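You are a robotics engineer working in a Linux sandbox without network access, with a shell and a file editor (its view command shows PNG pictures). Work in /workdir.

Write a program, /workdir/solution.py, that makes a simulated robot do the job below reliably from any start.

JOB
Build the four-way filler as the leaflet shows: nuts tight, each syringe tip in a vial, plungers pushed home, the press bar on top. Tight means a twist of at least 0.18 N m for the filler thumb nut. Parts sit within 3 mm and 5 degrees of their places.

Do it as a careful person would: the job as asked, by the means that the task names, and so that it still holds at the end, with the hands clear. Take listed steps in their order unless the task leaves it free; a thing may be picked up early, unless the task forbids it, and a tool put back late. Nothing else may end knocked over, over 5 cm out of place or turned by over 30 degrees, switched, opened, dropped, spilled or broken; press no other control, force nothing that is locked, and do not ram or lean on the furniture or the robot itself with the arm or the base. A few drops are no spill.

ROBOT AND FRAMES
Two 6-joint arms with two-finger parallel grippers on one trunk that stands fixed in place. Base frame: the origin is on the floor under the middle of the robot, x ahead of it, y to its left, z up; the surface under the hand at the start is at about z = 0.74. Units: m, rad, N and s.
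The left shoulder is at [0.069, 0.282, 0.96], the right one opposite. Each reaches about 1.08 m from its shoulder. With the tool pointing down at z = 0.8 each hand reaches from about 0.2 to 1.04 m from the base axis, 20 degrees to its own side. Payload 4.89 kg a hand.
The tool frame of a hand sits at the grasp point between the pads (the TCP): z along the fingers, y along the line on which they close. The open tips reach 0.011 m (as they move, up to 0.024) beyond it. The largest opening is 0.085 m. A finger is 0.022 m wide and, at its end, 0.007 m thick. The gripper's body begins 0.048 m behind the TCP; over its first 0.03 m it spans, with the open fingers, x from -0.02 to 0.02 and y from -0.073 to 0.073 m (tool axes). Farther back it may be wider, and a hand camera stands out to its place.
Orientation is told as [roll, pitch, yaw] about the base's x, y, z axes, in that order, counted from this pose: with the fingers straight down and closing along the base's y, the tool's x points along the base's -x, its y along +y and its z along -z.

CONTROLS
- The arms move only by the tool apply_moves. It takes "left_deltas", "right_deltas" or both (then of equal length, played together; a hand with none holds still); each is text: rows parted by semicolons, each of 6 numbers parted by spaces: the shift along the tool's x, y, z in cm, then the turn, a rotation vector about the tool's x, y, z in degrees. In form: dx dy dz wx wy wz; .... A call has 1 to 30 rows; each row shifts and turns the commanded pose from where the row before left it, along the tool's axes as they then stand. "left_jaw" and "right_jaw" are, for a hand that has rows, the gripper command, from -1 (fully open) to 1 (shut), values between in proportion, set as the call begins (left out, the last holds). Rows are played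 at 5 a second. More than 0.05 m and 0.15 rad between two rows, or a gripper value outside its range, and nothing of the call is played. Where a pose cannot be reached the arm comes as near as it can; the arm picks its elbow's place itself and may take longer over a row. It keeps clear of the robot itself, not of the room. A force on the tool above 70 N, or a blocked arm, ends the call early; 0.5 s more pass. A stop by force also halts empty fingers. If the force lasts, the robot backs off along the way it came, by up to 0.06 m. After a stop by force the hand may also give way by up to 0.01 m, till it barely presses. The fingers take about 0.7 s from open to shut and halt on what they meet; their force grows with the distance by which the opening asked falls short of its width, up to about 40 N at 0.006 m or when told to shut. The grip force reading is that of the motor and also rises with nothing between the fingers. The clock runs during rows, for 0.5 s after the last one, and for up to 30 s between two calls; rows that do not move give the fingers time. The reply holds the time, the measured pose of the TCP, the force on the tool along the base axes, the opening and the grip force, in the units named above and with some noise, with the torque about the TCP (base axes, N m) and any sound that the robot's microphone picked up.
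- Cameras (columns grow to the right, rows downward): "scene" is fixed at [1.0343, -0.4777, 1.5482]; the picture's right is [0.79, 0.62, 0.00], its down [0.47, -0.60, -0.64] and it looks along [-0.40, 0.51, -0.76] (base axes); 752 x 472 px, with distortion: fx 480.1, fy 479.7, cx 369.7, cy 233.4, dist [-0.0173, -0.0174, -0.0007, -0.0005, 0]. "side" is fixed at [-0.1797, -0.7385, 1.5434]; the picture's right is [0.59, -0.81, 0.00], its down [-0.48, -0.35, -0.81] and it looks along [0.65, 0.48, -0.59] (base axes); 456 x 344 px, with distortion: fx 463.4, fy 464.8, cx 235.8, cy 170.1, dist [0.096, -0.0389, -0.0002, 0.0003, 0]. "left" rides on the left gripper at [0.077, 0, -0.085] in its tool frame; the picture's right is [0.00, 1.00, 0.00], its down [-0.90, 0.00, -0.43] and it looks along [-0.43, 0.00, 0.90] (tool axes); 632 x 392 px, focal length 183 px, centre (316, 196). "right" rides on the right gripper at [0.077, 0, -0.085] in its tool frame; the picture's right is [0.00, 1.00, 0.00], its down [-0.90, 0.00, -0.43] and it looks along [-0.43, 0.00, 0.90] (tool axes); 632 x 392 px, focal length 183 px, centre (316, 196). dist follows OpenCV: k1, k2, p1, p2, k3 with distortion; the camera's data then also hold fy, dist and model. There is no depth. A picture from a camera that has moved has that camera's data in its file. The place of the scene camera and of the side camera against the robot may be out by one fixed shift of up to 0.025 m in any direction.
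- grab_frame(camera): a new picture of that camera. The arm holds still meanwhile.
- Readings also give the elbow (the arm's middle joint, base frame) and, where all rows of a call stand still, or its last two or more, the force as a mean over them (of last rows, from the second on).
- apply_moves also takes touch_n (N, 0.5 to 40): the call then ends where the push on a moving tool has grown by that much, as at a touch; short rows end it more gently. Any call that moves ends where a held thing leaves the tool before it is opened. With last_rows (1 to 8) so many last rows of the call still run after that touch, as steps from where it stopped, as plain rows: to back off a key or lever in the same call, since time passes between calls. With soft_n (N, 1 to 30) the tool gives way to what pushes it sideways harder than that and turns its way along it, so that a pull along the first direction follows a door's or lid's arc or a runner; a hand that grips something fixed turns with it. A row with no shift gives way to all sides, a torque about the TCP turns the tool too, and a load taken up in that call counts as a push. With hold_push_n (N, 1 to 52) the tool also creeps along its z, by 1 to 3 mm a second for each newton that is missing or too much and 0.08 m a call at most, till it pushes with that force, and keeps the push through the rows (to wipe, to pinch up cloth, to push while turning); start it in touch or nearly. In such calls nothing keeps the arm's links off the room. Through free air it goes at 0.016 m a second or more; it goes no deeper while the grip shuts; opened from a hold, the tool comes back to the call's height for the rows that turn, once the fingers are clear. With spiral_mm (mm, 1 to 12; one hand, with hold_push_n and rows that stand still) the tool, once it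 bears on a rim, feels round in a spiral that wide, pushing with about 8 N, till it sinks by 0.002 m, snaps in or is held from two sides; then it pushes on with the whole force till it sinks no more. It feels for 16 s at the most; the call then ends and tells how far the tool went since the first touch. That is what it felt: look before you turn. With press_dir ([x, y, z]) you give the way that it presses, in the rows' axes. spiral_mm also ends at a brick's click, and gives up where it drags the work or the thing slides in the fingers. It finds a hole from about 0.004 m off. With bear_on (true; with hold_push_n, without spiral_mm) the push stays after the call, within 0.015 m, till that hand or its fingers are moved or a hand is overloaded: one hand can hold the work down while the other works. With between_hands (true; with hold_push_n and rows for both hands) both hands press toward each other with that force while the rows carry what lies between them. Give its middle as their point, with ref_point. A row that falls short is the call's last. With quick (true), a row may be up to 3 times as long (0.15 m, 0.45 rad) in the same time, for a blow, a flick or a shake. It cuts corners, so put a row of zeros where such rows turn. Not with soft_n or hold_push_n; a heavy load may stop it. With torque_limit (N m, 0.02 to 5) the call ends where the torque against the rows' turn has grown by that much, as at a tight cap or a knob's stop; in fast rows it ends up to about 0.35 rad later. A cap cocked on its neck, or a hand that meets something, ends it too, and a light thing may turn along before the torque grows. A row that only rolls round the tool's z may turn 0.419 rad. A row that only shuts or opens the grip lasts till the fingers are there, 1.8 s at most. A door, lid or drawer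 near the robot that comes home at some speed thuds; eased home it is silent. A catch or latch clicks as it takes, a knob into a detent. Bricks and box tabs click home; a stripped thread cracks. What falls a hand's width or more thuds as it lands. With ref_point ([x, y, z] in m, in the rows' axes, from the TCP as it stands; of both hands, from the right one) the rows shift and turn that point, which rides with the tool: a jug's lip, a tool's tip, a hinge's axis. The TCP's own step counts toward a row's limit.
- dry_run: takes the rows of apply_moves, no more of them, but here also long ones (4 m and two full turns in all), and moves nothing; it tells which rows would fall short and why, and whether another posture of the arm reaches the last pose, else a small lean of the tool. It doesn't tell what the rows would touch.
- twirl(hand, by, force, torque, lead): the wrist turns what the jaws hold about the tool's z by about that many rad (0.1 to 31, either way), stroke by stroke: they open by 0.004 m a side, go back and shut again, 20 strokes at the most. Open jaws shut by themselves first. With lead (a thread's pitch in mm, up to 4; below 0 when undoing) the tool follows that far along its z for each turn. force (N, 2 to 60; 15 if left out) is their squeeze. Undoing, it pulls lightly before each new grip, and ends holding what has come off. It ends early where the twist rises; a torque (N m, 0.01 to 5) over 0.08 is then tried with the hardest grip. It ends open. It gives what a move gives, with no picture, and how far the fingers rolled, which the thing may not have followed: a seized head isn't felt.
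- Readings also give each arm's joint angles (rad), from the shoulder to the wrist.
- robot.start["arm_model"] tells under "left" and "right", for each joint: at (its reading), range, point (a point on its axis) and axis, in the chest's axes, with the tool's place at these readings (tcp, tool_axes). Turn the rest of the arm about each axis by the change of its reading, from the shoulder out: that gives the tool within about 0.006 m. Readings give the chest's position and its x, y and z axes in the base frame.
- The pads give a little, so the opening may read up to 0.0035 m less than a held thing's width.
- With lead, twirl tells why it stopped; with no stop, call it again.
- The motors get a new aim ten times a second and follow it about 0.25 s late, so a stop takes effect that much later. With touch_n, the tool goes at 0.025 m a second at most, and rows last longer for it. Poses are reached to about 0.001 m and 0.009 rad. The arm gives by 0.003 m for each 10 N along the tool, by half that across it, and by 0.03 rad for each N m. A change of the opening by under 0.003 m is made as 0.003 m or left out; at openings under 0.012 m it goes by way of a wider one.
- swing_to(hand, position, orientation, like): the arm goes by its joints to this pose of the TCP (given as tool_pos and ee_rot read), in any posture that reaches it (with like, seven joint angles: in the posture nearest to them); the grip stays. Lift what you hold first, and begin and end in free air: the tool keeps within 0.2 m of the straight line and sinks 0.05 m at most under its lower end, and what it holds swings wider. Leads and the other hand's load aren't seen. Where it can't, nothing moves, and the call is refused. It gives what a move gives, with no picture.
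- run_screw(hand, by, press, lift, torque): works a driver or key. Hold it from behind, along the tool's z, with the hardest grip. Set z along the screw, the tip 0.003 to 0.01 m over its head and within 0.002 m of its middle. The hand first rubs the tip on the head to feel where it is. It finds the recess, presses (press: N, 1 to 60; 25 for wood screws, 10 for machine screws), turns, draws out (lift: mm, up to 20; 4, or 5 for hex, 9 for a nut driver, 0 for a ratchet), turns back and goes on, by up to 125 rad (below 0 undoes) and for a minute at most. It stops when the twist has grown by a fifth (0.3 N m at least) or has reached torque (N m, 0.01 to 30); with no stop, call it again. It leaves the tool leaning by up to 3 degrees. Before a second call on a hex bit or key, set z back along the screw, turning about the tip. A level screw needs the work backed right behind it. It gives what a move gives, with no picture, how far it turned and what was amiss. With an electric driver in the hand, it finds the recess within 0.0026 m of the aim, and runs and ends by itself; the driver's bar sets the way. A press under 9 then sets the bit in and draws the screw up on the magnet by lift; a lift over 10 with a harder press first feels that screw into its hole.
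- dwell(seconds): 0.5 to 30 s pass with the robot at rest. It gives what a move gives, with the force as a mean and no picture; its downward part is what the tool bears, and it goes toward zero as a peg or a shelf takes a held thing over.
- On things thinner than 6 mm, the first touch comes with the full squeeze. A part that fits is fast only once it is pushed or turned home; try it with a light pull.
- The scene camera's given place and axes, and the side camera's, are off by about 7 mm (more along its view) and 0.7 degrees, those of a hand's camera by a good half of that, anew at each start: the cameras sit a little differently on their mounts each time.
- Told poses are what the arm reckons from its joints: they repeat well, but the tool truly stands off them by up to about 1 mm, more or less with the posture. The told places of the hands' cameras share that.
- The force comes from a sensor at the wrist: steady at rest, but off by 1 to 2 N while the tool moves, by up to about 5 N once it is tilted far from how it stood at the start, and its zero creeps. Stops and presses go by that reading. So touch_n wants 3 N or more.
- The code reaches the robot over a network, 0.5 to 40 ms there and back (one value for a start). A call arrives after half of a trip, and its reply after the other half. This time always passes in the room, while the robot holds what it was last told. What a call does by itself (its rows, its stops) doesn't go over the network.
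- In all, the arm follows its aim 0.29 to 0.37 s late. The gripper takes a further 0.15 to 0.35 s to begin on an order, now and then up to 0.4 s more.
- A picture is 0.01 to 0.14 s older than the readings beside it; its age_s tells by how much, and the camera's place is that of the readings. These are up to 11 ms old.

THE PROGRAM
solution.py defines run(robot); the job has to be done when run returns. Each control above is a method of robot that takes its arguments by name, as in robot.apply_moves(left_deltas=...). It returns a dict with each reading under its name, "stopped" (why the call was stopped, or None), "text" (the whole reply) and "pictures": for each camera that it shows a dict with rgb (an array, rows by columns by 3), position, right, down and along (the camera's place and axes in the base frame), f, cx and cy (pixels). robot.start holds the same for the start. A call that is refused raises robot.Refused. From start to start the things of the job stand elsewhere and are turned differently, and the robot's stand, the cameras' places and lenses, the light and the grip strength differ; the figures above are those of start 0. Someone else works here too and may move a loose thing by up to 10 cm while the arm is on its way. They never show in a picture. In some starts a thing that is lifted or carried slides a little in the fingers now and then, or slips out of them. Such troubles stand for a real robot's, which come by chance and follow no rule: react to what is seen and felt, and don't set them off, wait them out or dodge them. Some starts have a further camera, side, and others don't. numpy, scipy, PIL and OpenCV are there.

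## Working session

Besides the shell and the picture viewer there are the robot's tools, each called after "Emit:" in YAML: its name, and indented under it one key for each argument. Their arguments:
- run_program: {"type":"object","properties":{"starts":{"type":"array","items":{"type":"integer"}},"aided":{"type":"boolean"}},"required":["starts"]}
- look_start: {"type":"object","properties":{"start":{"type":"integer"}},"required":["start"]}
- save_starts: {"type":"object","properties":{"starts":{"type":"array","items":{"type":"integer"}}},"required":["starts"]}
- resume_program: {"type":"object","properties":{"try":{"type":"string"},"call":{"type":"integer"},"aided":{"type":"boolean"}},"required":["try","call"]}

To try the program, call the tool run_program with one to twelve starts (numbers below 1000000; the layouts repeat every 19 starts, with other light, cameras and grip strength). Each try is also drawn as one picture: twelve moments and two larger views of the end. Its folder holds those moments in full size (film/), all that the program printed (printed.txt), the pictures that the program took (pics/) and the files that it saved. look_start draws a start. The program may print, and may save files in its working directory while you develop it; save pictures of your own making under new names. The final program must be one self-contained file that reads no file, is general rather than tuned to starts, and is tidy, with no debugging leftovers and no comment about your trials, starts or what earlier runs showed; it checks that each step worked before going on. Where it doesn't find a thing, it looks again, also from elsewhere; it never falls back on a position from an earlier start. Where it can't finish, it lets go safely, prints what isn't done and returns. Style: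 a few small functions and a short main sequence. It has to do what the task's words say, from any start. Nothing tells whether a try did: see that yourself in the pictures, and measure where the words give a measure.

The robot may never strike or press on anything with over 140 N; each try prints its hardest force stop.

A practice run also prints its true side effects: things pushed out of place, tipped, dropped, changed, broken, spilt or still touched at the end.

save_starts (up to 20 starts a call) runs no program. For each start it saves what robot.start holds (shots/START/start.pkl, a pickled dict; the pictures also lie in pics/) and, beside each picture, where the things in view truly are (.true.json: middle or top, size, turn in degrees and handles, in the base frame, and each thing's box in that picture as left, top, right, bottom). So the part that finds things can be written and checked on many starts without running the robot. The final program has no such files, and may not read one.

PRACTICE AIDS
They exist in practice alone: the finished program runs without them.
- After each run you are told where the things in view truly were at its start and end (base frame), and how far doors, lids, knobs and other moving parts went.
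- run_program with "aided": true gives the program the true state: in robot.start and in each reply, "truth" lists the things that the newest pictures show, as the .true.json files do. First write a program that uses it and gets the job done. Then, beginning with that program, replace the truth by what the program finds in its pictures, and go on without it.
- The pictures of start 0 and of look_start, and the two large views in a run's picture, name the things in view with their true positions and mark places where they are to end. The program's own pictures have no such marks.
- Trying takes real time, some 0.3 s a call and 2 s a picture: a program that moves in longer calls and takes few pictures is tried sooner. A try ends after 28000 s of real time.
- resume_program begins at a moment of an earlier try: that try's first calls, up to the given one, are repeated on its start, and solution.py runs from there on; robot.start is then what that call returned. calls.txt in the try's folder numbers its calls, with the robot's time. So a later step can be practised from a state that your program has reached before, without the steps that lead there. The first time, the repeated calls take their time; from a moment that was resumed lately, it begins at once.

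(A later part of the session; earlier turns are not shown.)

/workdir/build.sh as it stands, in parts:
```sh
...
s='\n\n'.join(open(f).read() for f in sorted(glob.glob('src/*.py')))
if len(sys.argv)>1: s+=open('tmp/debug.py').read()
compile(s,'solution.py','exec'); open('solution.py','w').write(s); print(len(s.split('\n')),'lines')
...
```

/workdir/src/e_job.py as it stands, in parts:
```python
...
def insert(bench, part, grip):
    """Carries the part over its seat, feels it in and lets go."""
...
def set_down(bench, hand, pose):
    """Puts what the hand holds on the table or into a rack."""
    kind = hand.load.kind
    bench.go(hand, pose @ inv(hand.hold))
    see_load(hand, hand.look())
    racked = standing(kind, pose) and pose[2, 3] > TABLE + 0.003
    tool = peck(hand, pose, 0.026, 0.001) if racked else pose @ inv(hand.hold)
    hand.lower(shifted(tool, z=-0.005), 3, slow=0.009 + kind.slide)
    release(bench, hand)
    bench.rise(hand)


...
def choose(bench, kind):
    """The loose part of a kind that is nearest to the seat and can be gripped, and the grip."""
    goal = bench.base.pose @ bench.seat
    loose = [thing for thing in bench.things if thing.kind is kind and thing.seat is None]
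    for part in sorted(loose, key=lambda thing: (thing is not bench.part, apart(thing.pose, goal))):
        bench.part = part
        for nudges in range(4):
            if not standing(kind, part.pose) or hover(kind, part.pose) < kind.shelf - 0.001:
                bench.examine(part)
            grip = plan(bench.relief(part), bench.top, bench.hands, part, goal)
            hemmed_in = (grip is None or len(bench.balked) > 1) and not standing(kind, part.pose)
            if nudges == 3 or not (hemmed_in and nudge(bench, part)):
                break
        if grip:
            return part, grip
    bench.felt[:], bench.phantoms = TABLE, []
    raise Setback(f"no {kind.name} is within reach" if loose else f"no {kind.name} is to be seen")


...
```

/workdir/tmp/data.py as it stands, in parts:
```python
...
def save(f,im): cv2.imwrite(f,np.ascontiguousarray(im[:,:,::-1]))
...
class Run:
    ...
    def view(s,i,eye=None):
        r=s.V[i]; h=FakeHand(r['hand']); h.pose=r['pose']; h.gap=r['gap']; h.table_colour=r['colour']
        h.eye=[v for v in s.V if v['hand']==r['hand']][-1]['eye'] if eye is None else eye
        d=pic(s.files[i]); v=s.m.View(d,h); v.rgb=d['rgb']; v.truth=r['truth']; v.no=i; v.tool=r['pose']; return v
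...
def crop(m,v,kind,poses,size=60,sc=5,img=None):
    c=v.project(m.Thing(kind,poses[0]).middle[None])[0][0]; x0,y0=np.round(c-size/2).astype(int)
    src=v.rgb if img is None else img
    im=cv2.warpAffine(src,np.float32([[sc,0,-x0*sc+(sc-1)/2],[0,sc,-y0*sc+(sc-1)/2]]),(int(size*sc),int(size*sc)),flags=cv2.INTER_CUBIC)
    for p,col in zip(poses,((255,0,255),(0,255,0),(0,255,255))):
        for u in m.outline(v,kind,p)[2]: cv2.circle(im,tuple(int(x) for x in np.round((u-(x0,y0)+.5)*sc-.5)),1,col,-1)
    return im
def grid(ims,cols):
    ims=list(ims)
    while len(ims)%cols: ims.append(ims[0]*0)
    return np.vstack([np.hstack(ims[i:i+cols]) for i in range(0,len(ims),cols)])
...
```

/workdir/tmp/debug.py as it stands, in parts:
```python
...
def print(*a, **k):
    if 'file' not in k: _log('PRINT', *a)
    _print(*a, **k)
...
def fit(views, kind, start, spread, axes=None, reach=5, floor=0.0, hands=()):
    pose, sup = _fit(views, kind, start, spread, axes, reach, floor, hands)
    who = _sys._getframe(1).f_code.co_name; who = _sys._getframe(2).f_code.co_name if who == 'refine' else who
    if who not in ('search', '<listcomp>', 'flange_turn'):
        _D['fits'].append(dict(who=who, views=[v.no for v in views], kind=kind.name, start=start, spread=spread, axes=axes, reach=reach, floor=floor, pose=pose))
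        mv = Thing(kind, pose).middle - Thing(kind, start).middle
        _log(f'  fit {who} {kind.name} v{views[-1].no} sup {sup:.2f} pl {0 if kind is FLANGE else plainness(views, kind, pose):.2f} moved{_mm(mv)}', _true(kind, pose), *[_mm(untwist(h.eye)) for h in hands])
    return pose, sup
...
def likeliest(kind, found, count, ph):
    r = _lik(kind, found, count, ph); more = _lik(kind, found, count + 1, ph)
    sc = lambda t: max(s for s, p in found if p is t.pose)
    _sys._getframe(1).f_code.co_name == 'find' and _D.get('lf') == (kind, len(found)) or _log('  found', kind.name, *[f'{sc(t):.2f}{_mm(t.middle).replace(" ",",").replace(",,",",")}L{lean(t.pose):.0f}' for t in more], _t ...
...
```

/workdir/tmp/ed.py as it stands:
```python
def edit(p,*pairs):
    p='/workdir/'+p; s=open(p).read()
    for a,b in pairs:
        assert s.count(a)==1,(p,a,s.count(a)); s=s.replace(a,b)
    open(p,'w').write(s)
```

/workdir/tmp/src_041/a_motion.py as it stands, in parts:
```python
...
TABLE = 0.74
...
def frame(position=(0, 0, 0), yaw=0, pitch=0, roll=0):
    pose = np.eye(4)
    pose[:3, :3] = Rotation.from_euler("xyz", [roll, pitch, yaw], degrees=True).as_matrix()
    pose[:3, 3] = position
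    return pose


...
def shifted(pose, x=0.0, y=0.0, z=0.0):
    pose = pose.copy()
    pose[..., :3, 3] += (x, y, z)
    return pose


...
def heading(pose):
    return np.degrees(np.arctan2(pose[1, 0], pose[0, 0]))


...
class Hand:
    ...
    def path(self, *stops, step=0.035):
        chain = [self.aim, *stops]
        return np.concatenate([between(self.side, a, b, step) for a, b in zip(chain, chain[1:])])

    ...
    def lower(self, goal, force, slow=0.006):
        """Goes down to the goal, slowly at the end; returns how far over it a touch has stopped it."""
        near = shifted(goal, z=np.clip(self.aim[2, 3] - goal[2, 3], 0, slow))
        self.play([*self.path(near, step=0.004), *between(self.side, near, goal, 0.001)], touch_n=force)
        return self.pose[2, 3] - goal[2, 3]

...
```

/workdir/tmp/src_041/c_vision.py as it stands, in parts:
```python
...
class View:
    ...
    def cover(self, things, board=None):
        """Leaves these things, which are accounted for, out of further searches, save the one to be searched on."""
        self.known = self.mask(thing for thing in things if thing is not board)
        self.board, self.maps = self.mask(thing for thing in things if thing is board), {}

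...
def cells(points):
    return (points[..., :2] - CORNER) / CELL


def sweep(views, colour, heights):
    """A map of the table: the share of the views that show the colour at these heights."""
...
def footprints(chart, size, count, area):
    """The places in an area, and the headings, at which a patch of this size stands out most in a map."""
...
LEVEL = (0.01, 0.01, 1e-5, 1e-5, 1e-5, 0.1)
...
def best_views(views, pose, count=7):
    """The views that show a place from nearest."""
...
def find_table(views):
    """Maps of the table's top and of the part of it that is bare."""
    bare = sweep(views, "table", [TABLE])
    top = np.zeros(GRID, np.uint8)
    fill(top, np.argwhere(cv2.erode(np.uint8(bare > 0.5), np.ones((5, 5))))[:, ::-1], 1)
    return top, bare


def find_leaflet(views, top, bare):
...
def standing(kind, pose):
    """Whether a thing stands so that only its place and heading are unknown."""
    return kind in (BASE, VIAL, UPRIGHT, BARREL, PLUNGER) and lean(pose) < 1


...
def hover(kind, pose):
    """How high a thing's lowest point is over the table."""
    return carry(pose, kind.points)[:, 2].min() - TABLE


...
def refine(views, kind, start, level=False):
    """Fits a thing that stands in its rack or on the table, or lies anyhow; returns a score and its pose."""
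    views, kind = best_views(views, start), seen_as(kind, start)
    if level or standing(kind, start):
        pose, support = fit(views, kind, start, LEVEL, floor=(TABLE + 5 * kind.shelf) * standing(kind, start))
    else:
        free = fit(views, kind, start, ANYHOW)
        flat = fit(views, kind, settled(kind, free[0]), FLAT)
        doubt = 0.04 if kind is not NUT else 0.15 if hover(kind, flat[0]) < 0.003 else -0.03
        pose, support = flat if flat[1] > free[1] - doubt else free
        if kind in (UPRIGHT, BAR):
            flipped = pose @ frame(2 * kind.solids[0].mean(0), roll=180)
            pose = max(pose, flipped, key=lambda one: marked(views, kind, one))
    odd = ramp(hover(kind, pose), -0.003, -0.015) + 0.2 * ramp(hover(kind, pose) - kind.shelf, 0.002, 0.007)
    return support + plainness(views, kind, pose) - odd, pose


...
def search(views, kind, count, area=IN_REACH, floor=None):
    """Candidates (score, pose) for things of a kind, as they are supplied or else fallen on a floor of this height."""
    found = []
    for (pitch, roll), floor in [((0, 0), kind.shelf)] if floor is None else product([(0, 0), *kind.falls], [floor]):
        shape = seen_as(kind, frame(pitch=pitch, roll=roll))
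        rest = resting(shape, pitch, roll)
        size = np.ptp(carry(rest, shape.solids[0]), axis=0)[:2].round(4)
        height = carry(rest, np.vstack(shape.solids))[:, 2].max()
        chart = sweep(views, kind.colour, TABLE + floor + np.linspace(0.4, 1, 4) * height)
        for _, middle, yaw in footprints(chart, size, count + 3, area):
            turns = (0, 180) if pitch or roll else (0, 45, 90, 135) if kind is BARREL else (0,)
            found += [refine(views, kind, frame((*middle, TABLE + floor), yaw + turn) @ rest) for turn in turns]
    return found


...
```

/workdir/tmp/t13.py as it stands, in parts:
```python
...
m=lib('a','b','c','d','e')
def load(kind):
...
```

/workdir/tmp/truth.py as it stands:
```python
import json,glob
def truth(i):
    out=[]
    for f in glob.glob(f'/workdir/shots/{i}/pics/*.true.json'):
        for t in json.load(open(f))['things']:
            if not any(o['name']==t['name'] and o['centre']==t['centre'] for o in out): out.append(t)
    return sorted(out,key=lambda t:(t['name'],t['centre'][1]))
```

View /workdir/runs/042_start67/film.png

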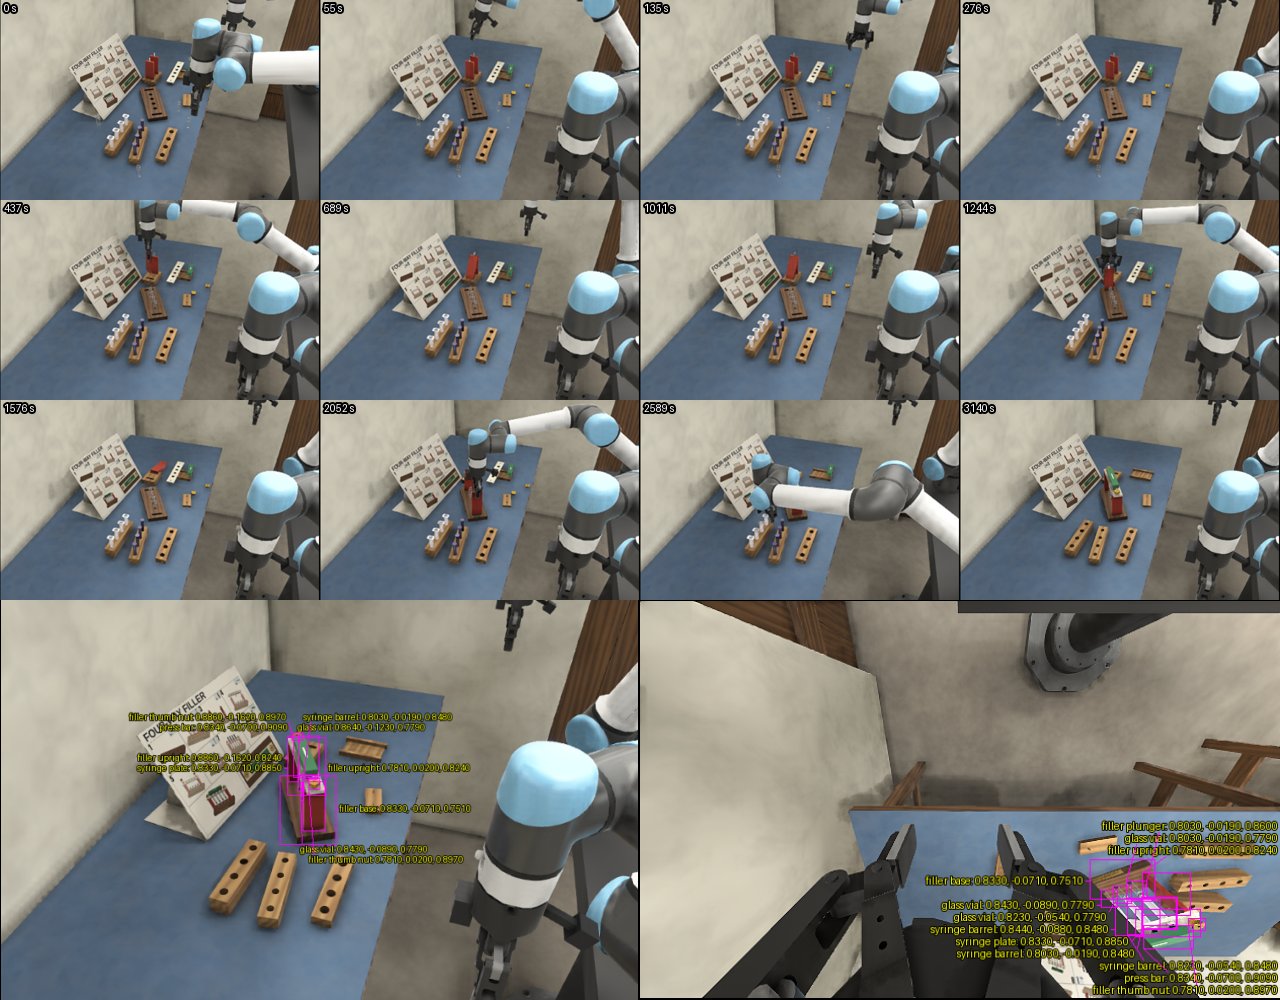

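```bash
cd /workdir && cat tmp/data.py; sed -n 1,30p runs/042_start67/log.txt | cut -c1-220
```

```text
import sys,glob,json,cv2,numpy as np
sys.path.insert(0,'/workdir/tmp')
from truth import truth
np.set_printoptions(suppress=True,linewidth=170,precision=3)
def pic(f):
    d=json.load(open(f.replace('.png','.json'))); d['rgb']=cv2.imread(f)[:,:,::-1].copy(); d['file']=f; return d
def survey(i):
    d=glob.glob(f'/workdir/runs/02[23]_start{i}')[0]
    return [pic(f) for f in sorted(glob.glob(d+'/pics/*.png')) if '/000_' not in f]
def things(i,n): return [t for t in truth(i) if t['name'].split()[-1]==n]
def tpose(t):
    from scipy.spatial.transform import Rotation as R
    T=np.eye(4); T[:3,:3]=R.from_euler('z',t['yaw'],degrees=True).as_matrix(); T[:3,3]=t['centre']; return T
def lib(*names):
    import types
    m=types.ModuleType('sol'); sys.modules['sol']=m
    src=''.join(open(f).read()+'\n\n' for f in sorted(glob.glob('/workdir/src/*.py')) if f.split('/')[-1][0] in names)
    open('/workdir/tmp/_lib.py','w').write(src)
    exec(compile(src,'/workdir/tmp/_lib.py','exec'),m.__dict__); return m
class FakeHand:
    def __init__(s,name): s.name=name; s.eye=np.eye(4); s.gap=0.085; s.table_colour=np.array([100,120,145.]); s.side=1 if name=='left' else -1
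CAM=np.eye(4); CAM[:3]=np.array([[0,1,0],[-0.9026,0,-0.4305],[-0.4305,0,0.9026],[0.077,0,-0.085]]).T
def mkview(m,d,H,gap=0.085):
    h=H['left' if '_left' in d['file'] else 'right']; C=np.eye(4); C[:3]=np.array([d[k] for k in ('right','down','along','position')]).T
    h.pose=C@np.linalg.inv(CAM); h.gap=gap; v=m.View(d,h); v.rgb=d['rgb']; v.file=d['file']; return v
def hands(): return {n:FakeHand(n) for n in ('left','right')}
def draw(m,v,kind,pose,im=None,sc=1,col=(255,0,255)):
    im=cv2.resize(v.rgb,None,fx=sc,fy=sc,interpolation=cv2.INTER_CUBIC) if im is None else im
    for u in m.outline(v,kind,pose)[2]: cv2.circle(im,tuple(int(x) for x in np.round((u+.5)*sc-.5)),0 if sc<3 else 1,col,-1)
    return im
def save(f,im): cv2.imwrite(f,np.ascontiguousarray(im[:,:,::-1]))
import pickle
class Run:
    def __init__(s,m,d):
        s.m=m; s.d=d; s.V,s.F=pickle.load(open(d+'/dbg.pkl','rb'))
        s.files=sorted((f for f in glob.glob(d+'/pics/*.png') if '/000_' not in f),key=lambda f:int(f.split('/')[-1].split('_')[0]))
        s.K={k.name:k for k in (m.LEAFLET,m.BASE,*m.PARTS)}
    def view(s,i,eye=None):
        r=s.V[i]; h=FakeHand(r['hand']); h.pose=r['pose']; h.gap=r['gap']; h.table_colour=r['colour']
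        h.eye=[v for v in s.V if v['hand']==r['hand']][-1]['eye'] if eye is None else eye
        d=pic(s.files[i]); v=s.m.View(d,h); v.rgb=d['rgb']; v.truth=r['truth']; v.no=i; v.tool=r['pose']; return v
    def true(s,kind,pose,i):
        pts=kind.points; c0=(pts.min(0)+pts.max(0))/2; c=s.m.carry(pose,c0[None])[0]
        T=[t for t in s.V[i]['truth'] or [] if t['name'].split()[-1]==kind.name]
        if not T: return None,None
        t=min(T,key=lambda t:np.linalg.norm(c-t['centre'])); return c-t['centre'],t
def crop(m,v,kind,poses,size=60,sc=5,img=None):
    c=v.project(m.Thing(kind,poses[0]).middle[None])[0][0]; x0,y0=np.round(c-size/2).astype(int)
    src=v.rgb if img is None else img
    im=cv2.warpAffine(src,np.float32([[sc,0,-x0*sc+(sc-1)/2],[0,sc,-y0*sc+(sc-1)/2]]),(int(size*sc),int(size*sc)),flags=cv2.INTER_CUBIC)
    for p,col in zip(poses,((255,0,255),(0,255,0),(0,255,255))):
        for u in m.outline(v,kind,p)[2]: cv2.circle(im,tuple(int(x) for x in np.round((u-(x0,y0)+.5)*sc-.5)),1,col,-1)
    return im
def grid(ims,cols):
    ims=list(ims)
    while len(ims)%cols: ims.append(ims[0]*0)
    return np.vstack([np.hstack(ims[i:i+cols]) for i in range(0,len(ims),cols)])
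def resurvey(m,R,first,last,prep=None,suspect=None):
    """offline Bench from the views first..last of a run"""
    views=[R.view(i) for i in range(first,last+1)]
    H={}
    for v in views: v.hand=H.setdefault(v.hand.name,v.hand)
    b=m.Bench.__new__(m.Bench); b.hands=[H['left'],H['right']]; b.things=[]; b.base=None; b.scan=lambda:views; b.look_around=lambda *a:[]
    b.racks,b.felt=np.full((2,*m.GRID),m.TABLE,np.float32); b.calibrated=False; b.part=None; b.phantoms=[]; b.calibrate=lambda:None
    for h in b.hands: h.load=None
    if prep: prep(b)
    b.identify(views); b.views=views; return b
def show(m,relief,f='/workdir/tmp/o.png',marks=(),box=(0.4,1.3,-0.7,0.6),sc=1.5):
    im=cv2.applyColorMap(np.uint8(np.clip(np.sqrt(np.clip((relief.all-m.TABLE)/0.25,0,1))*255,0,255)),cv2.COLORMAP_TURBO)
    for p in marks: cv2.circle(im,tuple(int(x) for x in m.cells(np.array(p))),2,(255,255,255),-1)
    (x0,y0),(x1,y1)=m.cells(np.array([[box[0],box[2]],[box[1],box[3]]])).astype(int)
    im=im[y0:y1,x0:x1].transpose(1,0,2)[::-1,::-1]
    im=cv2.resize(np.ascontiguousarray(im),None,fx=sc,fy=sc,interpolation=cv2.INTER_NEAREST)
    if f: cv2.imwrite(f,im)
    return im
def state(m,R,f):
    """planner state of a logged plan call: things, part, relief, top, hands"""
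    import zlib,types
    racks,felt,top=pickle.loads(zlib.decompress(f['maps']))
    things=[m.Thing(R.K[k],p,s) for k,p,s in f['things']]; part=things[f['part']]
    return things,part,m.Relief([t for t in things if t is not part],racks,felt),top,[types.SimpleNamespace(side=s,name=n) for s,n in((1,'left'),(-1,'right'))]
  39    71   fit find_leaflet leaflet v17 sup 0.16 pl 0.14 moved[-6.   8.7 -0. ] 
  39    71   fit find_leaflet leaflet v17 sup 0.20 pl 0.13 moved[ 3.4  0.4 -0. ] 
  39    71   fit find_leaflet leaflet v17 sup 0.45 pl 0.46 moved[10.  8. -0.] 
  39    71   fit find_leaflet leaflet v17 sup 0.44 pl 0.46 moved[ 0.  0. -0.] 
  39    71   fit identify base v17 sup 0.81 pl 0.40 moved[ 1.2 -4.7 -0. ] err[ 1.5  0.  -0. ] tilt 0.0/0 yaw 0.0 [-2.4  0.2  2.1  1.9 -4.2 -5.3] [ 3.3  1.3 -9.6 -0.6 -1.1 -0.6]
  39    71   found plate 1.80[,793.5,-393.,,760.4]L0 err[ 1.5 -0.   0.4] tilt 0.0/0 yaw 0.5
  39    71   found bar 1.89[,712.2,-438.8,764.8]L12 err[ 2.2  0.2 -0.2] tilt 12.0/12 yaw 0.2
  39    71   found upright 1.43[,916.3,-263.8,813.5]L0 1.32[,910.6,-327.8,813.5]L0 
  39    71   found plunger 1.33[786.4,300.1,789.5]L0 1.21[793.4,252.9,789.5]L0 1.20[800.,205.2,789.5]L0 1.20[806.6,157.5,789.5]L0 
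  39    71   found barrel 1.49[887.5,151.9,793.,]L0 1.48[893.2,296.2,793.,]L0 1.41[891.4,248.,793.,]L0 1.41[889.3,199.9,793.,]L0 
  39    71   found nut 1.46[,647.7,-223.6,752.8]L0 1.33[,584.3,-316.8,752.8]L0 
  39    71   found vial 1.92[1029.4,161.2,767.,]L0 1.60[742.3,379.5,767.,]L0 1.45[618.5,50.1,767.,]L0 1.38[691.2,-55.1,767.,]L0 
  51   116   fit calibrate base v22 sup 0.89 pl 0.23 moved[-0.5  0.3  0. ] err[ 1.   0.3 -0. ] tilt 0.0/0 yaw -0.1 [-2.3 -0.2  2.8  1.1 -3.9 -3.6]
  64   157   fit calibrate base v27 sup 0.93 pl 0.30 moved[-0.6 -0.2 -0. ] err[ 0.4  0.1 -0. ] tilt 0.0/0 yaw -0.1 [ 2.9 -0.2 -9.9 -2.2 -1.5  0.7]
  64   157   fit find_leaflet leaflet v17 sup 0.21 pl 0.19 moved[-15.7  11.3  -0. ] 
  64   157   fit find_leaflet leaflet v17 sup 0.28 pl 0.15 moved[-6.8  6.9 -0. ] 
  64   157   fit find_leaflet leaflet v17 sup 0.72 pl 0.46 moved[ 3.4  7.4 -0. ] 
  64   157   fit find_leaflet leaflet v17 sup 0.72 pl 0.46 moved[ 0.  0. -0.] 
  64   157   found plate 1.80[,792.5,-393.2,759.9]L0 0.80[,789.5,-503.5,760.2]L0 err[ 0.5 -0.2 -0.1] tilt 0.0/0 yaw 0.4
  64   157   found bar 1.88[,711.2,-439.3,764.,]L12 err[ 1.2 -0.3 -1. ] tilt 11.9/12 yaw 0.1
  64   157   found upright 1.23[,909.7,-328.2,813.5]L0 
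  64   157   found upright 1.23[,909.7,-328.2,813.5]L0 1.21[,915.9,-264.1,807.5]L0 
  64   157   found plunger 1.33[786.8,300.6,789.5]L0 1.26[806.6,158.1,789.5]L0 1.26[793.4,253.4,789.5]L0 1.25[800.1,205.8,789.5]L0 
  64   157   found barrel 1.50[893.1,296.1,793.,]L0 1.49[887.4,152.5,793.,]L0 1.44[891.4,248.2,793.,]L0 1.44[889.3,200.1,793.,]L0 
  64   157   found nut 1.45[,647.,-224.,752.]L0 1.26[,583.3,-317.2,752.7]L0 
  64   157   found vial 1.89[1029.6,161.3,767.,]L0 1.62[742.4,379.4,767.,]L0 1.52[617.8,49.2,767.,]L0 1.38[690.5,-55.4,767.,]L0 
  64   157 mount ======== vial -60
  64   157 plan right w18 tilt 0/0 seated True short 0 from[690.5 -55.4 740. ] lean 0 to[ 863.3 -122.9  746. ]
  66   184   fit pick vial v28 sup 0.57 pl 0.81 moved[-1.4  0.2 -0. ] err[ 0.   0.7 -0. ] tilt 0.0/0
  69   190 pick gap 18.0 off[0.  0.  0.6]
```

```bash
cd /workdir && cat > tmp/t50.py <<'P'
from t13 import *
import t13
R=Run(m,'runs/042_start67')
vs=[R.view(i) for i in range(18)]
top,bare=m.find_table(vs); lf=m.find_leaflet(vs,top,bare)
for v in vs: v.cover([lf])
K=m.UPRIGHT
chart=m.sweep(vs,'red',m.TABLE+.006+np.linspace(.4,1,4)*.135)
fp=m.footprints(chart,np.array([.012,.05]),8,m.IN_REACH)
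for s,p,y in fp:
    sc,pose=m.refine(vs,K,m.frame((*p,m.TABLE+.006),y)); print(round(s,3),p*1000,y,round(sc,2),pose[:3,3]*1000,round(m.heading(pose)))
(x0,y0),(x1,y1)=m.cells(np.array([[.82,-.42],[1.0,-.18]])).astype(int)
a=cv2.resize(np.uint8(np.clip(chart[y0:y1,x0:x1],0,1)*255),None,fx=4,fy=4,interpolation=0)
P0=m.frame((.915,-.264,.746),-95+90)
ims=[crop(m,v,K,[P0],size=120,sc=2) for v in m.best_views(vs,P0,8)]
g=grid(ims,4); a=np.dstack([a]*3); print(a.shape,g.shape)
save('tmp/o.png',np.hstack([a[:480],g[:480]]))
P
python3 tmp/t50.py
```

```text
0.362 [ 922. -250.] 36 0.58 [ 921.995 -250.343  746.   ] 43
0.359 [ 908. -326.] 90 1.33 [ 909.678 -328.161  745.999] 85
0.183 [ 894. -292.] 90 0.18 [ 897.206 -296.354  746.   ] 105
0.096 [ 936. -368.] 90 1.33 [ 909.644 -328.239  746.   ] 85
0.057 [ 968. -414.] 90 0.13 [ 979.162 -423.911  746.   ] 100
0.054 [ 946. -202.] 0 0.03 [ 934.706 -210.537  746.   ] 11
0.047 [1024. -448.] 42 0.03 [1022.243 -448.419  746.   ] 45
0.046 [ 992. -358.] 30 0.06 [ 992.    -360.418  746.   ] 20
(480, 356, 3) (480, 960, 3)
```

View /workdir/tmp/o.png

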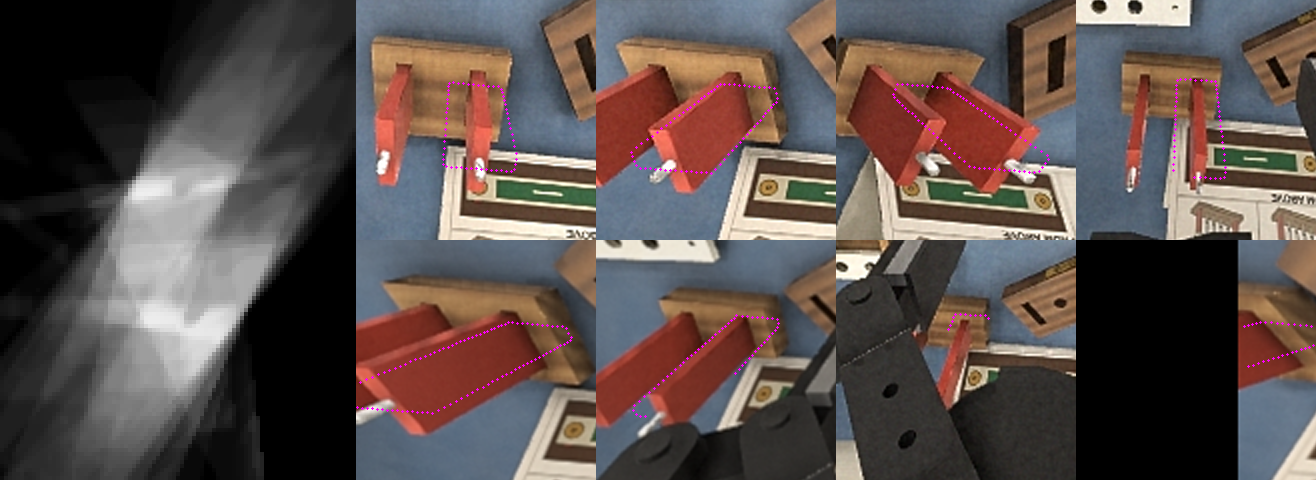

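```bash
cd /workdir && ls -d runs/*/dbg.pkl | wc -l && cat > tmp/t51.py <<'P'
from t13 import *
import os,re
from multiprocessing import Pool
def one(d):
    try:
        R=Run(m,d)
        if len(R.V)<28 or len(R.files)<28: return None
        vs=[R.view(i) for i in range(18)]
    except Exception as e: return None
    T={}
    for v in vs:
        for t in v.truth or []:
            if t['name'].endswith('upright'): T[tuple(np.round(t['centre'][:2],2))]=t
    if len(T)!=2: return None
    top,bare=m.find_table(vs); lf=m.find_leaflet(vs,top,bare)
    for v in vs: v.cover([lf])
    chart=m.sweep(vs,'red',m.TABLE+.006+np.linspace(.4,1,4)*.135)
    out=[]
    for p in (1,2,3,5):
        fp=m.footprints(chart**p,np.array([.012,.05]),5,m.IN_REACH)
        for t in T.values():
            e=[(1000*np.linalg.norm(q-t['centre'][:2]),abs((y-t['yaw']+90)%180-90),s) for s,q,y in fp] or [(99,99,0)]
            out.append(min(e))
    return d,np.array(out).reshape(4,2,3)
if __name__=='__main__':
    ds={}
    for f in sorted(glob.glob('runs/*/dbg.pkl')): ds[int(f.split('start')[1].split('/')[0])]=os.path.dirname(f)
    ds=list(ds.values())+['runs/036_start14']
    with Pool(2) as P: r=[x for x in P.map(one,ds,1) if x]
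    pickle.dump(r,open('tmp/t51.pkl','wb'))
    A=np.array([x[1] for x in r]); print(len(r))
    for i,p in enumerate((1,2,3,5)):
        a=A[:,i].reshape(-1,3); print(p,'dist',np.percentile(a[:,0],[50,90,97,100]).round(1),'yaw',np.percentile(a[:,1],[50,90,97,100]).round(1),'score',np.percentile(a[:,2],[0,10,50]).round(2),[r[j//2][0][5:] for j in np.flatnonzero((a[:,0]>9)|(a[:,1]>15))])
P
time python3 tmp/t51.py
```

```text
81
34
1 dist [ 2.2  4.3  5.  15.7] yaw [ 3.  9. 13. 49.] score [0.33 0.37 0.39] ['042_start67']
2 dist [2.2 3.7 4.5 8.1] yaw [ 3.  9. 12. 17.] score [0.38 0.43 0.46] ['042_start67']
3 dist [2.2 4.  5.  8.1] yaw [ 3.  9. 13. 17.] score [0.36 0.41 0.46] ['030_start29', '042_start67']
5 dist [2.2 4.1 5.  8.1] yaw [ 3.  7.  9. 17.] score [0.27 0.32 0.38] ['030_start29', '042_start67']
real	1m17.382s
user	2m20.504s
sys	0m9.950s
```

```bash
cd /workdir && python3 - <<'P'
import sys; sys.path.insert(0,'tmp')
from ed import edit
edit('src/c_vision.py',
('''    if level or standing(kind, start):
        pose, support = fit(views, kind, start, LEVEL, floor=(TABLE + 5 * kind.shelf) * standing(kind, start))
''','''    if level or standing(kind, start):
        rack = kind.shelf - hover(kind, start)
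        starts = [start] if level or abs(rack) < 0.001 else [start, shifted(start, z=rack)]
        floor = (TABLE + 5 * kind.shelf) * standing(kind, start)
        pose, support = max((fit(views, kind, one, LEVEL, floor=floor) for one in starts), key=lambda one: one[1])
'''),
('''        for _, middle, yaw in footprints(chart, size, count + 3, area):
''','''        for _, middle, yaw in footprints(chart ** 2 if height > 0.1 else chart, size, count + 3, area):
'''))
edit('src/e_job.py',
('hover(kind, part.pose) < kind.shelf - 0.001:','abs(hover(kind, part.pose) - kind.shelf) > 0.003:'),
('hand.lower(shifted(tool, z=-0.005), 3, slow=0.009 + kind.slide)','hand.lower(shifted(tool, z=-0.005), 5, slow=0.009 + kind.slide)'))
edit('tmp/debug.py',("who = _sys._getframe(1).f_code.co_name; who = _sys._getframe(2).f_code.co_name if who == 'refine' else who",
"who = _sys._getframe(1).f_code.co_name; who = _sys._getframe(2).f_code.co_name if who == 'refine' else _sys._getframe(3).f_code.co_name if who == '<genexpr>' else who"))
P
cat > tmp/t52.py <<'P'
from t13 import *
import os
from multiprocessing import Pool
def one(d):
    R=Run(m,d); vs=[R.view(i) for i in range(18)]
    T={}
    for v in vs:
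        for t in v.truth or []:
            if t['name'].endswith('upright'): T[tuple(np.round(t['centre'][:2],2))]=t
    top,bare=m.find_table(vs); lf=m.find_leaflet(vs,top,bare)
    for v in vs: v.cover([lf])
    K=m.UPRIGHT
    f=m.search(vs,K,2); L=m.likeliest(K,f,2,[])
    out=[]
    for t in T.values():
        e=min([1000*np.linalg.norm(x.pose[:2,3]-t['centre'][:2]) for x in L] or [99])
        s,p=m.refine(vs,K,m.frame((*t['centre'][:2],m.TABLE),t['yaw']))
        out.append((e,p[2,3]*1000,s))
    return d,np.array(out)
if __name__=='__main__':
    ds=[x[0] for x in pickle.load(open('tmp/t51.pkl','rb'))]
    with Pool(2) as P: r=P.map(one,ds,1)
    A=np.vstack([x[1] for x in r]); print(np.percentile(A,[0,10,50,90,100],axis=0).round(2))
    # the close views of 042_start14
    R=Run(m,'runs/042_start14'); vs=[R.view(i) for i in (49,50,51)]
    print(m.refine(vs,m.UPRIGHT,m.frame((.7718,-.4145,.74),-74)))
    # uprights that truly stand on the table
    for d,ii,p in (('runs/042_start67',(284,285,286),(.7562,-.6315)),('runs/042_start73',(133,134,135),(.7964,.5616))):
        R=Run(m,d); f=[f for f in R.F if f['who']=='examine' and abs(f['pose'][:2,3]-p).max()<.004][-1]
        s,q=m.refine([R.view(i) for i in f['views']],m.UPRIGHT,f['pose']); print(s,q[:3,3])
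P
time python3 tmp/t52.py
```

```text
[[  0.07 746.     1.22]
 [  0.25 746.     1.34]
 [  0.78 746.     1.47]
 [  1.41 746.     1.58]
 [  2.26 746.     1.63]]
(np.float64(1.6046308786324468), array([[ 0.274,  0.962,  0.   ,  0.772],
       [-0.962,  0.274,  0.   , -0.414],
       [ 0.   , -0.   ,  1.   ,  0.746],
       [ 0.   ,  0.   ,  0.   ,  1.   ]]))
1.5046728726771912 [ 0.756 -0.632  0.739]
1.500666070453629 [0.796 0.562 0.74 ]
real	0m44.255s
user	1m21.674s
sys	0m5.344s
```

```bash
cd /workdir && python3 - <<'P'
import sys; sys.path.insert(0,'tmp')
from ed import edit
edit('src/c_vision.py',
('''        for _, middle, yaw in footprints(chart ** 2 if height > 0.1 else chart, size, count + 3, area):
''','''        if height > 0.1:        # a tall thing leaves long smears, on which fewer views agree
            chart **= 2
        for _, middle, yaw in footprints(chart, size, count + 3, area):
'''))
P
rm -rf tmp/src_043; cp -r src tmp/src_043; tmp/bd.sh 7 "vial upright barrel nut"
```

```text
1573 lines
```

Emit:
run_program:
  starts: [67,14,29,60]
  aided: true

```text
start 67: the program ran to its end; ended at 2869 s after 970 calls; force stops 0; side effects: none; picture: runs/043_start67/film.png
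truly, at the start (base frame, m): filler base middle [0.833, -0.071, 0.751], turned -60.0 degrees; filler upright middle [0.915, -0.264, 0.824], turned -95.0 degrees; filler upright middle [0.909, -0.328, 0.824], turned -95.0 degrees; syringe plate middle [0.792, -0.393, 0.76], turned -92.0 degrees; glass vial middle [0.689, -0.056, 0.773], turned -131.0 degrees; syringe barrel middle [0.892, 0.295, 0.789], turned -92.0 degrees; glass vial middle [1.029, 0.161, 0.773], turned -19.0 degrees; syringe barrel middle [0.891, 0.247, 0.789], turned -92.0 degrees; glass vial middle [0.741, 0.378, 0.773], turned 54.0 degrees; syringe barrel middle [0.889, 0.2, 0.789], turned -92.0 degrees; glass vial middle [0.617, 0.049, 0.773], turned 133.0 degrees; syringe barrel middle [0.887, 0.152, 0.789], turned -92.0 degrees; press bar middle [0.71, -0.439, 0.765], turned 95.0 degrees; filler thumb nut middle [0.647, -0.224, 0.748], turned 13.0 degrees; filler thumb nut middle [0.583, -0.317, 0.748], turned 48.0 degrees; filler plunger middle [0.786, 0.3, 0.791], turned -82.0 degrees
truly, at the end (base frame, m): filler base middle [0.833, -0.071, 0.751], turned -60.0 degrees; filler upright middle [0.886, -0.162, 0.824], turned -60.0 degrees; filler upright middle [0.781, 0.02, 0.824], turned -61.0 degrees; syringe plate middle [0.833, -0.071, 0.885], turned -60.0 degrees; glass vial middle [0.864, -0.122, 0.779], turned 171.0 degrees; syringe barrel middle [0.803, -0.019, 0.848], turned 120.0 degrees; glass vial middle [0.823, -0.054, 0.779], turned 118.0 degrees; syringe barrel middle [0.823, -0.054, 0.848], turned 119.0 degrees; glass vial middle [0.803, -0.019, 0.779], turned 75.0 degrees; syringe barrel middle [0.843, -0.089, 0.848], turned 120.0 degrees; glass vial middle [0.844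, -0.089, 0.779], turned -34.0 degrees; syringe barrel middle [0.863, -0.124, 0.848], turned -60.0 degrees; press bar middle [0.833, -0.071, 0.909], turned -60.0 degrees; filler thumb nut middle [0.886, -0.162, 0.897], turned -47.0 degrees; filler thumb nut middle [0.781, 0.02, 0.897], turned -14.0 degrees; filler plunger middle [0.803, -0.019, 0.86], turned -158.0 degrees
Setback: the vial was dropped by the harness
Setback: the upright was dropped by the harness
Setback: the nut was dropped by the harness
Setback: the barrel was dropped by the harness
Setback: the bar slipped out of the fingers

start 14: the program ran to its end; ended at 2766 s after 968 calls; force stops 0; side effects: none; picture: runs/043_start14/film.png
truly, at the start (base frame, m): filler base middle [0.701, -0.189, 0.751], turned -93.0 degrees; filler upright middle [0.772, -0.414, 0.824], turned -74.0 degrees; filler upright middle [0.789, -0.476, 0.824], turned -74.0 degrees; syringe plate middle [0.654, -0.517, 0.76], turned -102.0 degrees; glass vial middle [0.674, 0.297, 0.773], turned 3.0 degrees; syringe barrel middle [0.799, 0.257, 0.789], turned -91.0 degrees; glass vial middle [0.787, -0.031, 0.773], turned -61.0 degrees; syringe barrel middle [0.798, 0.209, 0.789], turned -91.0 degrees; glass vial middle [0.499, 0.0, 0.773], turned 25.0 degrees; syringe barrel middle [0.797, 0.161, 0.789], turned -91.0 degrees; glass vial middle [0.505, -0.061, 0.773], turned 42.0 degrees; syringe barrel middle [0.796, 0.113, 0.789], turned -91.0 degrees; press bar middle [0.527, -0.524, 0.749], turned 82.0 degrees; filler thumb nut middle [0.559, -0.007, 0.748], turned -127.0 degrees; filler thumb nut middle [0.818, -0.225, 0.748], turned -24.0 degrees; filler plunger middle [0.664, 0.172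, 0.791], turned -97.0 degrees
truly, at the end (base frame, m): filler base middle [0.701, -0.189, 0.751], turned -93.0 degrees; filler upright middle [0.696, -0.293, 0.824], turned -93.0 degrees; filler upright middle [0.705, -0.084, 0.824], turned 87.0 degrees; syringe plate middle [0.7, -0.189, 0.885], turned 88.0 degrees; glass vial middle [0.705, -0.131, 0.78], turned 115.0 degrees; syringe barrel middle [0.702, -0.127, 0.848], turned -90.0 degrees; glass vial middle [0.698, -0.249, 0.779], turned 76.0 degrees; syringe barrel middle [0.701, -0.169, 0.848], turned 86.0 degrees; glass vial middle [0.702, -0.169, 0.779], turned 76.0 degrees; syringe barrel middle [0.699, -0.208, 0.848], turned -93.0 degrees; glass vial middle [0.7, -0.208, 0.779], turned 77.0 degrees; syringe barrel middle [0.698, -0.249, 0.848], turned -92.0 degrees; press bar middle [0.7, -0.189, 0.909], turned -93.0 degrees; filler thumb nut middle [0.705, -0.085, 0.897], turned 72.0 degrees; filler thumb nut middle [0.696, -0.293, 0.897], turned -133.0 degrees; filler plunger middle [0.702, -0.128, 0.861], turned -17.0 degrees
Setback: the vial was dropped by the harness
Setback: the upright was dropped by the harness
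Setback: the upright slipped out of the fingers
Setback: the upright slipped out of the fingers
Setback: the nut was dropped by the harness
Setback: the barrel was dropped by the harness

start 29: the program ran to its end; ended at 3210 s after 1163 calls; force stops 0; side effects: none; picture: runs/043_start29/film.png
truly, at the start (base frame, m): filler base middle [0.833, -0.071, 0.751], turned -60.0 degrees; filler upright middle [0.915, -0.264, 0.824], turned -95.0 degrees; filler upright middle [0.91, -0.327, 0.824], turned -95.0 degrees; syringe plate middle [0.792, -0.393, 0.76], turned -92.0 degrees; glass vial middle [0.689, -0.056, 0.773], turned -131.0 degrees; syringe barrel middle [0.892, 0.296, 0.789], turned -92.0 degrees; glass vial middle [1.028, 0.162, 0.773], turned -19.0 degrees; syringe barrel middle [0.89, 0.248, 0.789], turned -92.0 degrees; glass vial middle [0.74, 0.378, 0.773], turned 54.0 degrees; syringe barrel middle [0.889, 0.2, 0.789], turned -92.0 degrees; glass vial middle [0.617, 0.049, 0.773], turned 133.0 degrees; syringe barrel middle [0.887, 0.152, 0.789], turned -92.0 degrees; press bar middle [0.71, -0.439, 0.765], turned 95.0 degrees; filler thumb nut middle [0.647, -0.223, 0.748], turned 13.0 degrees; filler thumb nut middle [0.583, -0.317, 0.748], turned 48.0 degrees; filler plunger middle [0.786, 0.3, 0.791], turned -82.0 degrees
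truly, at the end (base frame, m): filler base middle [0.833, -0.071, 0.751], turned -60.0 degrees; filler upright middle [0.886, -0.162, 0.824], turned 120.0 degrees; filler upright middle [0.781, 0.02, 0.824], turned -61.0 degrees; syringe plate middle [0.833, -0.071, 0.885], turned 120.0 degrees; glass vial middle [0.863, -0.122, 0.779], turned 25.0 degrees; syringe barrel middle [0.803, -0.02, 0.848], turned 120.0 degrees; glass vial middle [0.823, -0.054, 0.779], turned 128.0 degrees; syringe barrel middle [0.823, -0.054, 0.848], turned -60.0 degrees; glass vial middle [0.804, -0.019, 0.779], turned 131.0 degrees; syringe barrel middle [0.842, -0.088, 0.848], turned 120.0 degrees; glass vial middle [0.843, -0.089, 0.779], turned 126.0 degrees; syringe barrel middle [0.863, -0.123, 0.848], turned -60.0 degrees; press bar middle [0.832, -0.072, 0.909], turned -60.0 degrees; filler thumb nut middle [0.886, -0.162, 0.897], turned -121.0 degrees; filler thumb nut middle [0.781, 0.02, 0.897], turned 140.0 degrees; filler plunger middle [0.803, -0.02, 0.86], turned -150.0 degrees
Setback: the vial was dropped by the harness
Setback: the upright was dropped by the harness
Setback: the plate slipped out of the fingers
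Setback: the nut was dropped by the harness
Setback: the barrel did not go into its seat
Setback: the barrel was dropped by the harness
Setback: the barrel slipped out of the fingers
Setback: the barrel slipped out of the fingers

start 60: the program ran to its end; ended at 2242 s after 746 calls; force stops 0; side effects: none; picture: runs/043_start60/film.png
truly, at the start (base frame, m): filler base middle [0.658, -0.118, 0.751], turned 85.0 degrees; filler upright middle [0.705, -0.39, 0.824], turned -93.0 degrees; filler upright middle [0.702, -0.454, 0.824], turned -93.0 degrees; syringe plate middle [0.594, -0.422, 0.76], turned -100.0 degrees; glass vial middle [0.516, 0.319, 0.773], turned 101.0 degrees; syringe barrel middle [0.706, 0.28, 0.789], turned -84.0 degrees; glass vial middle [0.559, 0.059, 0.773], turned -147.0 degrees; syringe barrel middle [0.711, 0.232, 0.789], turned -84.0 degrees; glass vial middle [0.757, 0.072, 0.773], turned 96.0 degrees; syringe barrel middle [0.716, 0.184, 0.789], turned -84.0 degrees; glass vial middle [0.476, -0.061, 0.773], turned -55.0 degrees; syringe barrel middle [0.722, 0.137, 0.789], turned -84.0 degrees; press bar middle [0.447, -0.433, 0.749], turned -117.0 degrees; filler thumb nut middle [0.538, 0.0, 0.748], turned 73.0 degrees; filler thumb nut middle [0.482, -0.283, 0.748], turned 167.0 degrees; filler plunger middle [0.634, 0.307, 0.791], turned -95.0 degrees
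truly, at the end (base frame, m): filler base middle [0.658, -0.118, 0.751], turned 85.0 degrees; filler upright middle [0.649, -0.222, 0.824], turned -96.0 degrees; filler upright middle [0.667, -0.014, 0.824], turned -96.0 degrees; syringe plate middle [0.658, -0.118, 0.885], turned -95.0 degrees; glass vial middle [0.663, -0.058, 0.779], turned 126.0 degrees; syringe barrel middle [0.662, -0.058, 0.848], turned -94.0 degrees; glass vial middle [0.656, -0.137, 0.779], turned -44.0 degrees; syringe barrel middle [0.66, -0.098, 0.848], turned -96.0 degrees; glass vial middle [0.66, -0.098, 0.779], turned 95.0 degrees; syringe barrel middle [0.657, -0.138, 0.848], turned 86.0 degrees; glass vial middle [0.653, -0.178, 0.779], turned -40.0 degrees; syringe barrel middle [0.654, -0.177, 0.848], turned -94.0 degrees; press bar middle [0.658, -0.118, 0.909], turned 86.0 degrees; filler thumb nut middle [0.667, -0.014, 0.897], turned -179.0 degrees; filler thumb nut middle [0.649, -0.222, 0.897], turned 175.0 degrees; filler plunger middle [0.662, -0.058, 0.86], turned -75.0 degrees
Setback: the vial was dropped by the harness
Setback: the upright was dropped by the harness
Setback: the nut was dropped by the harness
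Setback: the barrel was dropped by the harness
```

```bash
cd /workdir && grep -n "mount ====" runs/043_start14/log.txt | head -30; awk '/mount ======== vial -60/{p=1} /mount ======== vial -20/{p=0} p' runs/043_start14/log.txt | grep -v "found\|leaflet" | cut -c1-200 | head -30;  awk '/mount ======== barrel -60/{p=1} /mount ======== barrel -20/{p=0} p' runs/043_start14/log.txt | grep -v "found\|leaflet" | cut -c1-200; grep flange_turn runs/043_start14/log.txt | cut -c1-160; ls runs/043_start14 runs/043_start14/film
```

```text
26:  65   157 mount ======== vial -60
37:  80   210 mount ======== vial -20
56: 136   321 mount ======== vial -20
72: 165   413 mount ======== vial 20
83: 190   469 mount ======== vial 60
94: 206   510 mount ======== upright -105
106: 223   552 mount ======== upright 105
124: 278   660 mount ======== upright 105
145: 342   830 mount ======== upright 105
166: 406  1006 mount ======== upright 105
189: 449  1154 mount ======== plate 0
202: 471  1209 mount ======== nut -105
222: 534  1336 mount ======== nut -105
261: 611  1731 mount ======== nut 105
276: 637  1950 mount ======== barrel -60
287: 652  1989 mount ======== barrel -20
298: 666  2023 mount ======== barrel 20
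309: 681  2058 mount ======== barrel 60
324: 739  2174 mount ======== barrel 60
338: 807  2336 mount ======== plunger -60
349: 824  2373 mount ======== plunger -20
360: 843  2421 mount ======== plunger 20
371: 860  2459 mount ======== plunger 60
383: 885  2524 mount ======== bar 0
  65   157 mount ======== vial -60
  65   157 plan right w18 tilt 0/0 seated True short 0 from[787.4 -32.  740. ] lean 0 to[ 698.1 -249.   746. ]
  68   182   fit pick vial v28 sup 0.72 pl 0.91 moved[-1.  -0.4 -0. ] err[-0.6 -1.3  0. ] tilt 0.0/0
  71   189 pick gap 18.4 off[0.1 0.  0.7]
  73   196   fit see_load vial v29 sup 0.81 pl 0.60 moved[ 0.  -0.1 -0.4] err[ 0.  -0.3 -0.5] tilt 3.4/0
  73   196   fit track_base base v29 sup 0.99 pl 0.42 moved[-0. -0. -0.] err[-0.  -0.1  0. ] tilt 0.0/0 yaw 0.2
  76   205   peck 1 -0.5 ..
  76   205   in at [0. 0. 0.]
  77   207 release 7.2! F[0.2, 0.8, 1.3] M[-0.12, -0.01, 0.02]
  80   210   fit in_seat vial v30 sup 0.94 pl -0.04 moved[-0.6 -1.9  1.7] err[-0.5 -1.9  1.8] tilt 0.0/0
  80   210 in_seat True
 637  1950 mount ======== barrel -60
 637  1950 plan right w29 tilt 15/15 seated True short 11 from[795.8 112.2 746. ] lean 0 to[ 697.5 -249.2  805. ]
 641  1965   fit pick barrel v210 sup 0.79 pl 0.59 moved[0.2 1.  0. ] err[0.  0.2 0. ] tilt 0.0/0 yaw -0.4
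 644  1970 pick gap 28.9 off[0.5 0.  0.1]
 646  1975   fit see_load barrel v211 sup 0.20 pl 0.15 moved[ 0.1  0.1 -0.2] err[ 0.1  0.  -0.4] tilt 0.5/0 yaw -0.4
 646  1975   fit track_base plate v211 sup 0.98 pl 0.84 moved[ 0.   0.1 -0. ] err[ 0.3 -0.2  0. ] tilt 0.0/0 yaw -0.5
 648  1981   peck 1 -1.0 ..
 648  1981   in at [0. 0. 0.]
 649  1986 release -0.7 F[-1.4, 1.2, 2.0] M[-0.26, -0.2, -0.08]
 652  1989   fit in_seat flange v212 sup 0.83 pl 0.00 moved[-0.2 -0.2 -0. ] 
 652  1989 in_seat True
 895  2558 flange_turn -3.6 true err[-0.9 -2.   0. ] tilt 0.0/3 yaw 4.5
 915  2620 flange_turn 1.4 true err[ 0.1 -2.   0. ] tilt 0.0/2 yaw -2.5
 924  2645 flange_turn -2.0 true err[-0.6  0.1  0. ] tilt 0.0/0 yaw 1.5
 933  2670 flange_turn -0.4 true err[-0.3 -0.9  0. ] tilt 0.0/0 yaw 0.5
 942  2694 flange_turn -0.1 true err[-1.   0.1  0. ] tilt 0.0/0 yaw -0.5
runs/043_start14:
calls.txt
dbg.pkl
film
film.png
log.txt
pics
printed.txt
solution.py

runs/043_start14/film:
00_0s.png
01_54s.png
02_136s.png
03_245s.png
04_406s.png
05_631s.png
06_903s.png
07_1184s.png
08_1460s.png
09_1861s.png
10_2319s.png
11_2766s.png
```

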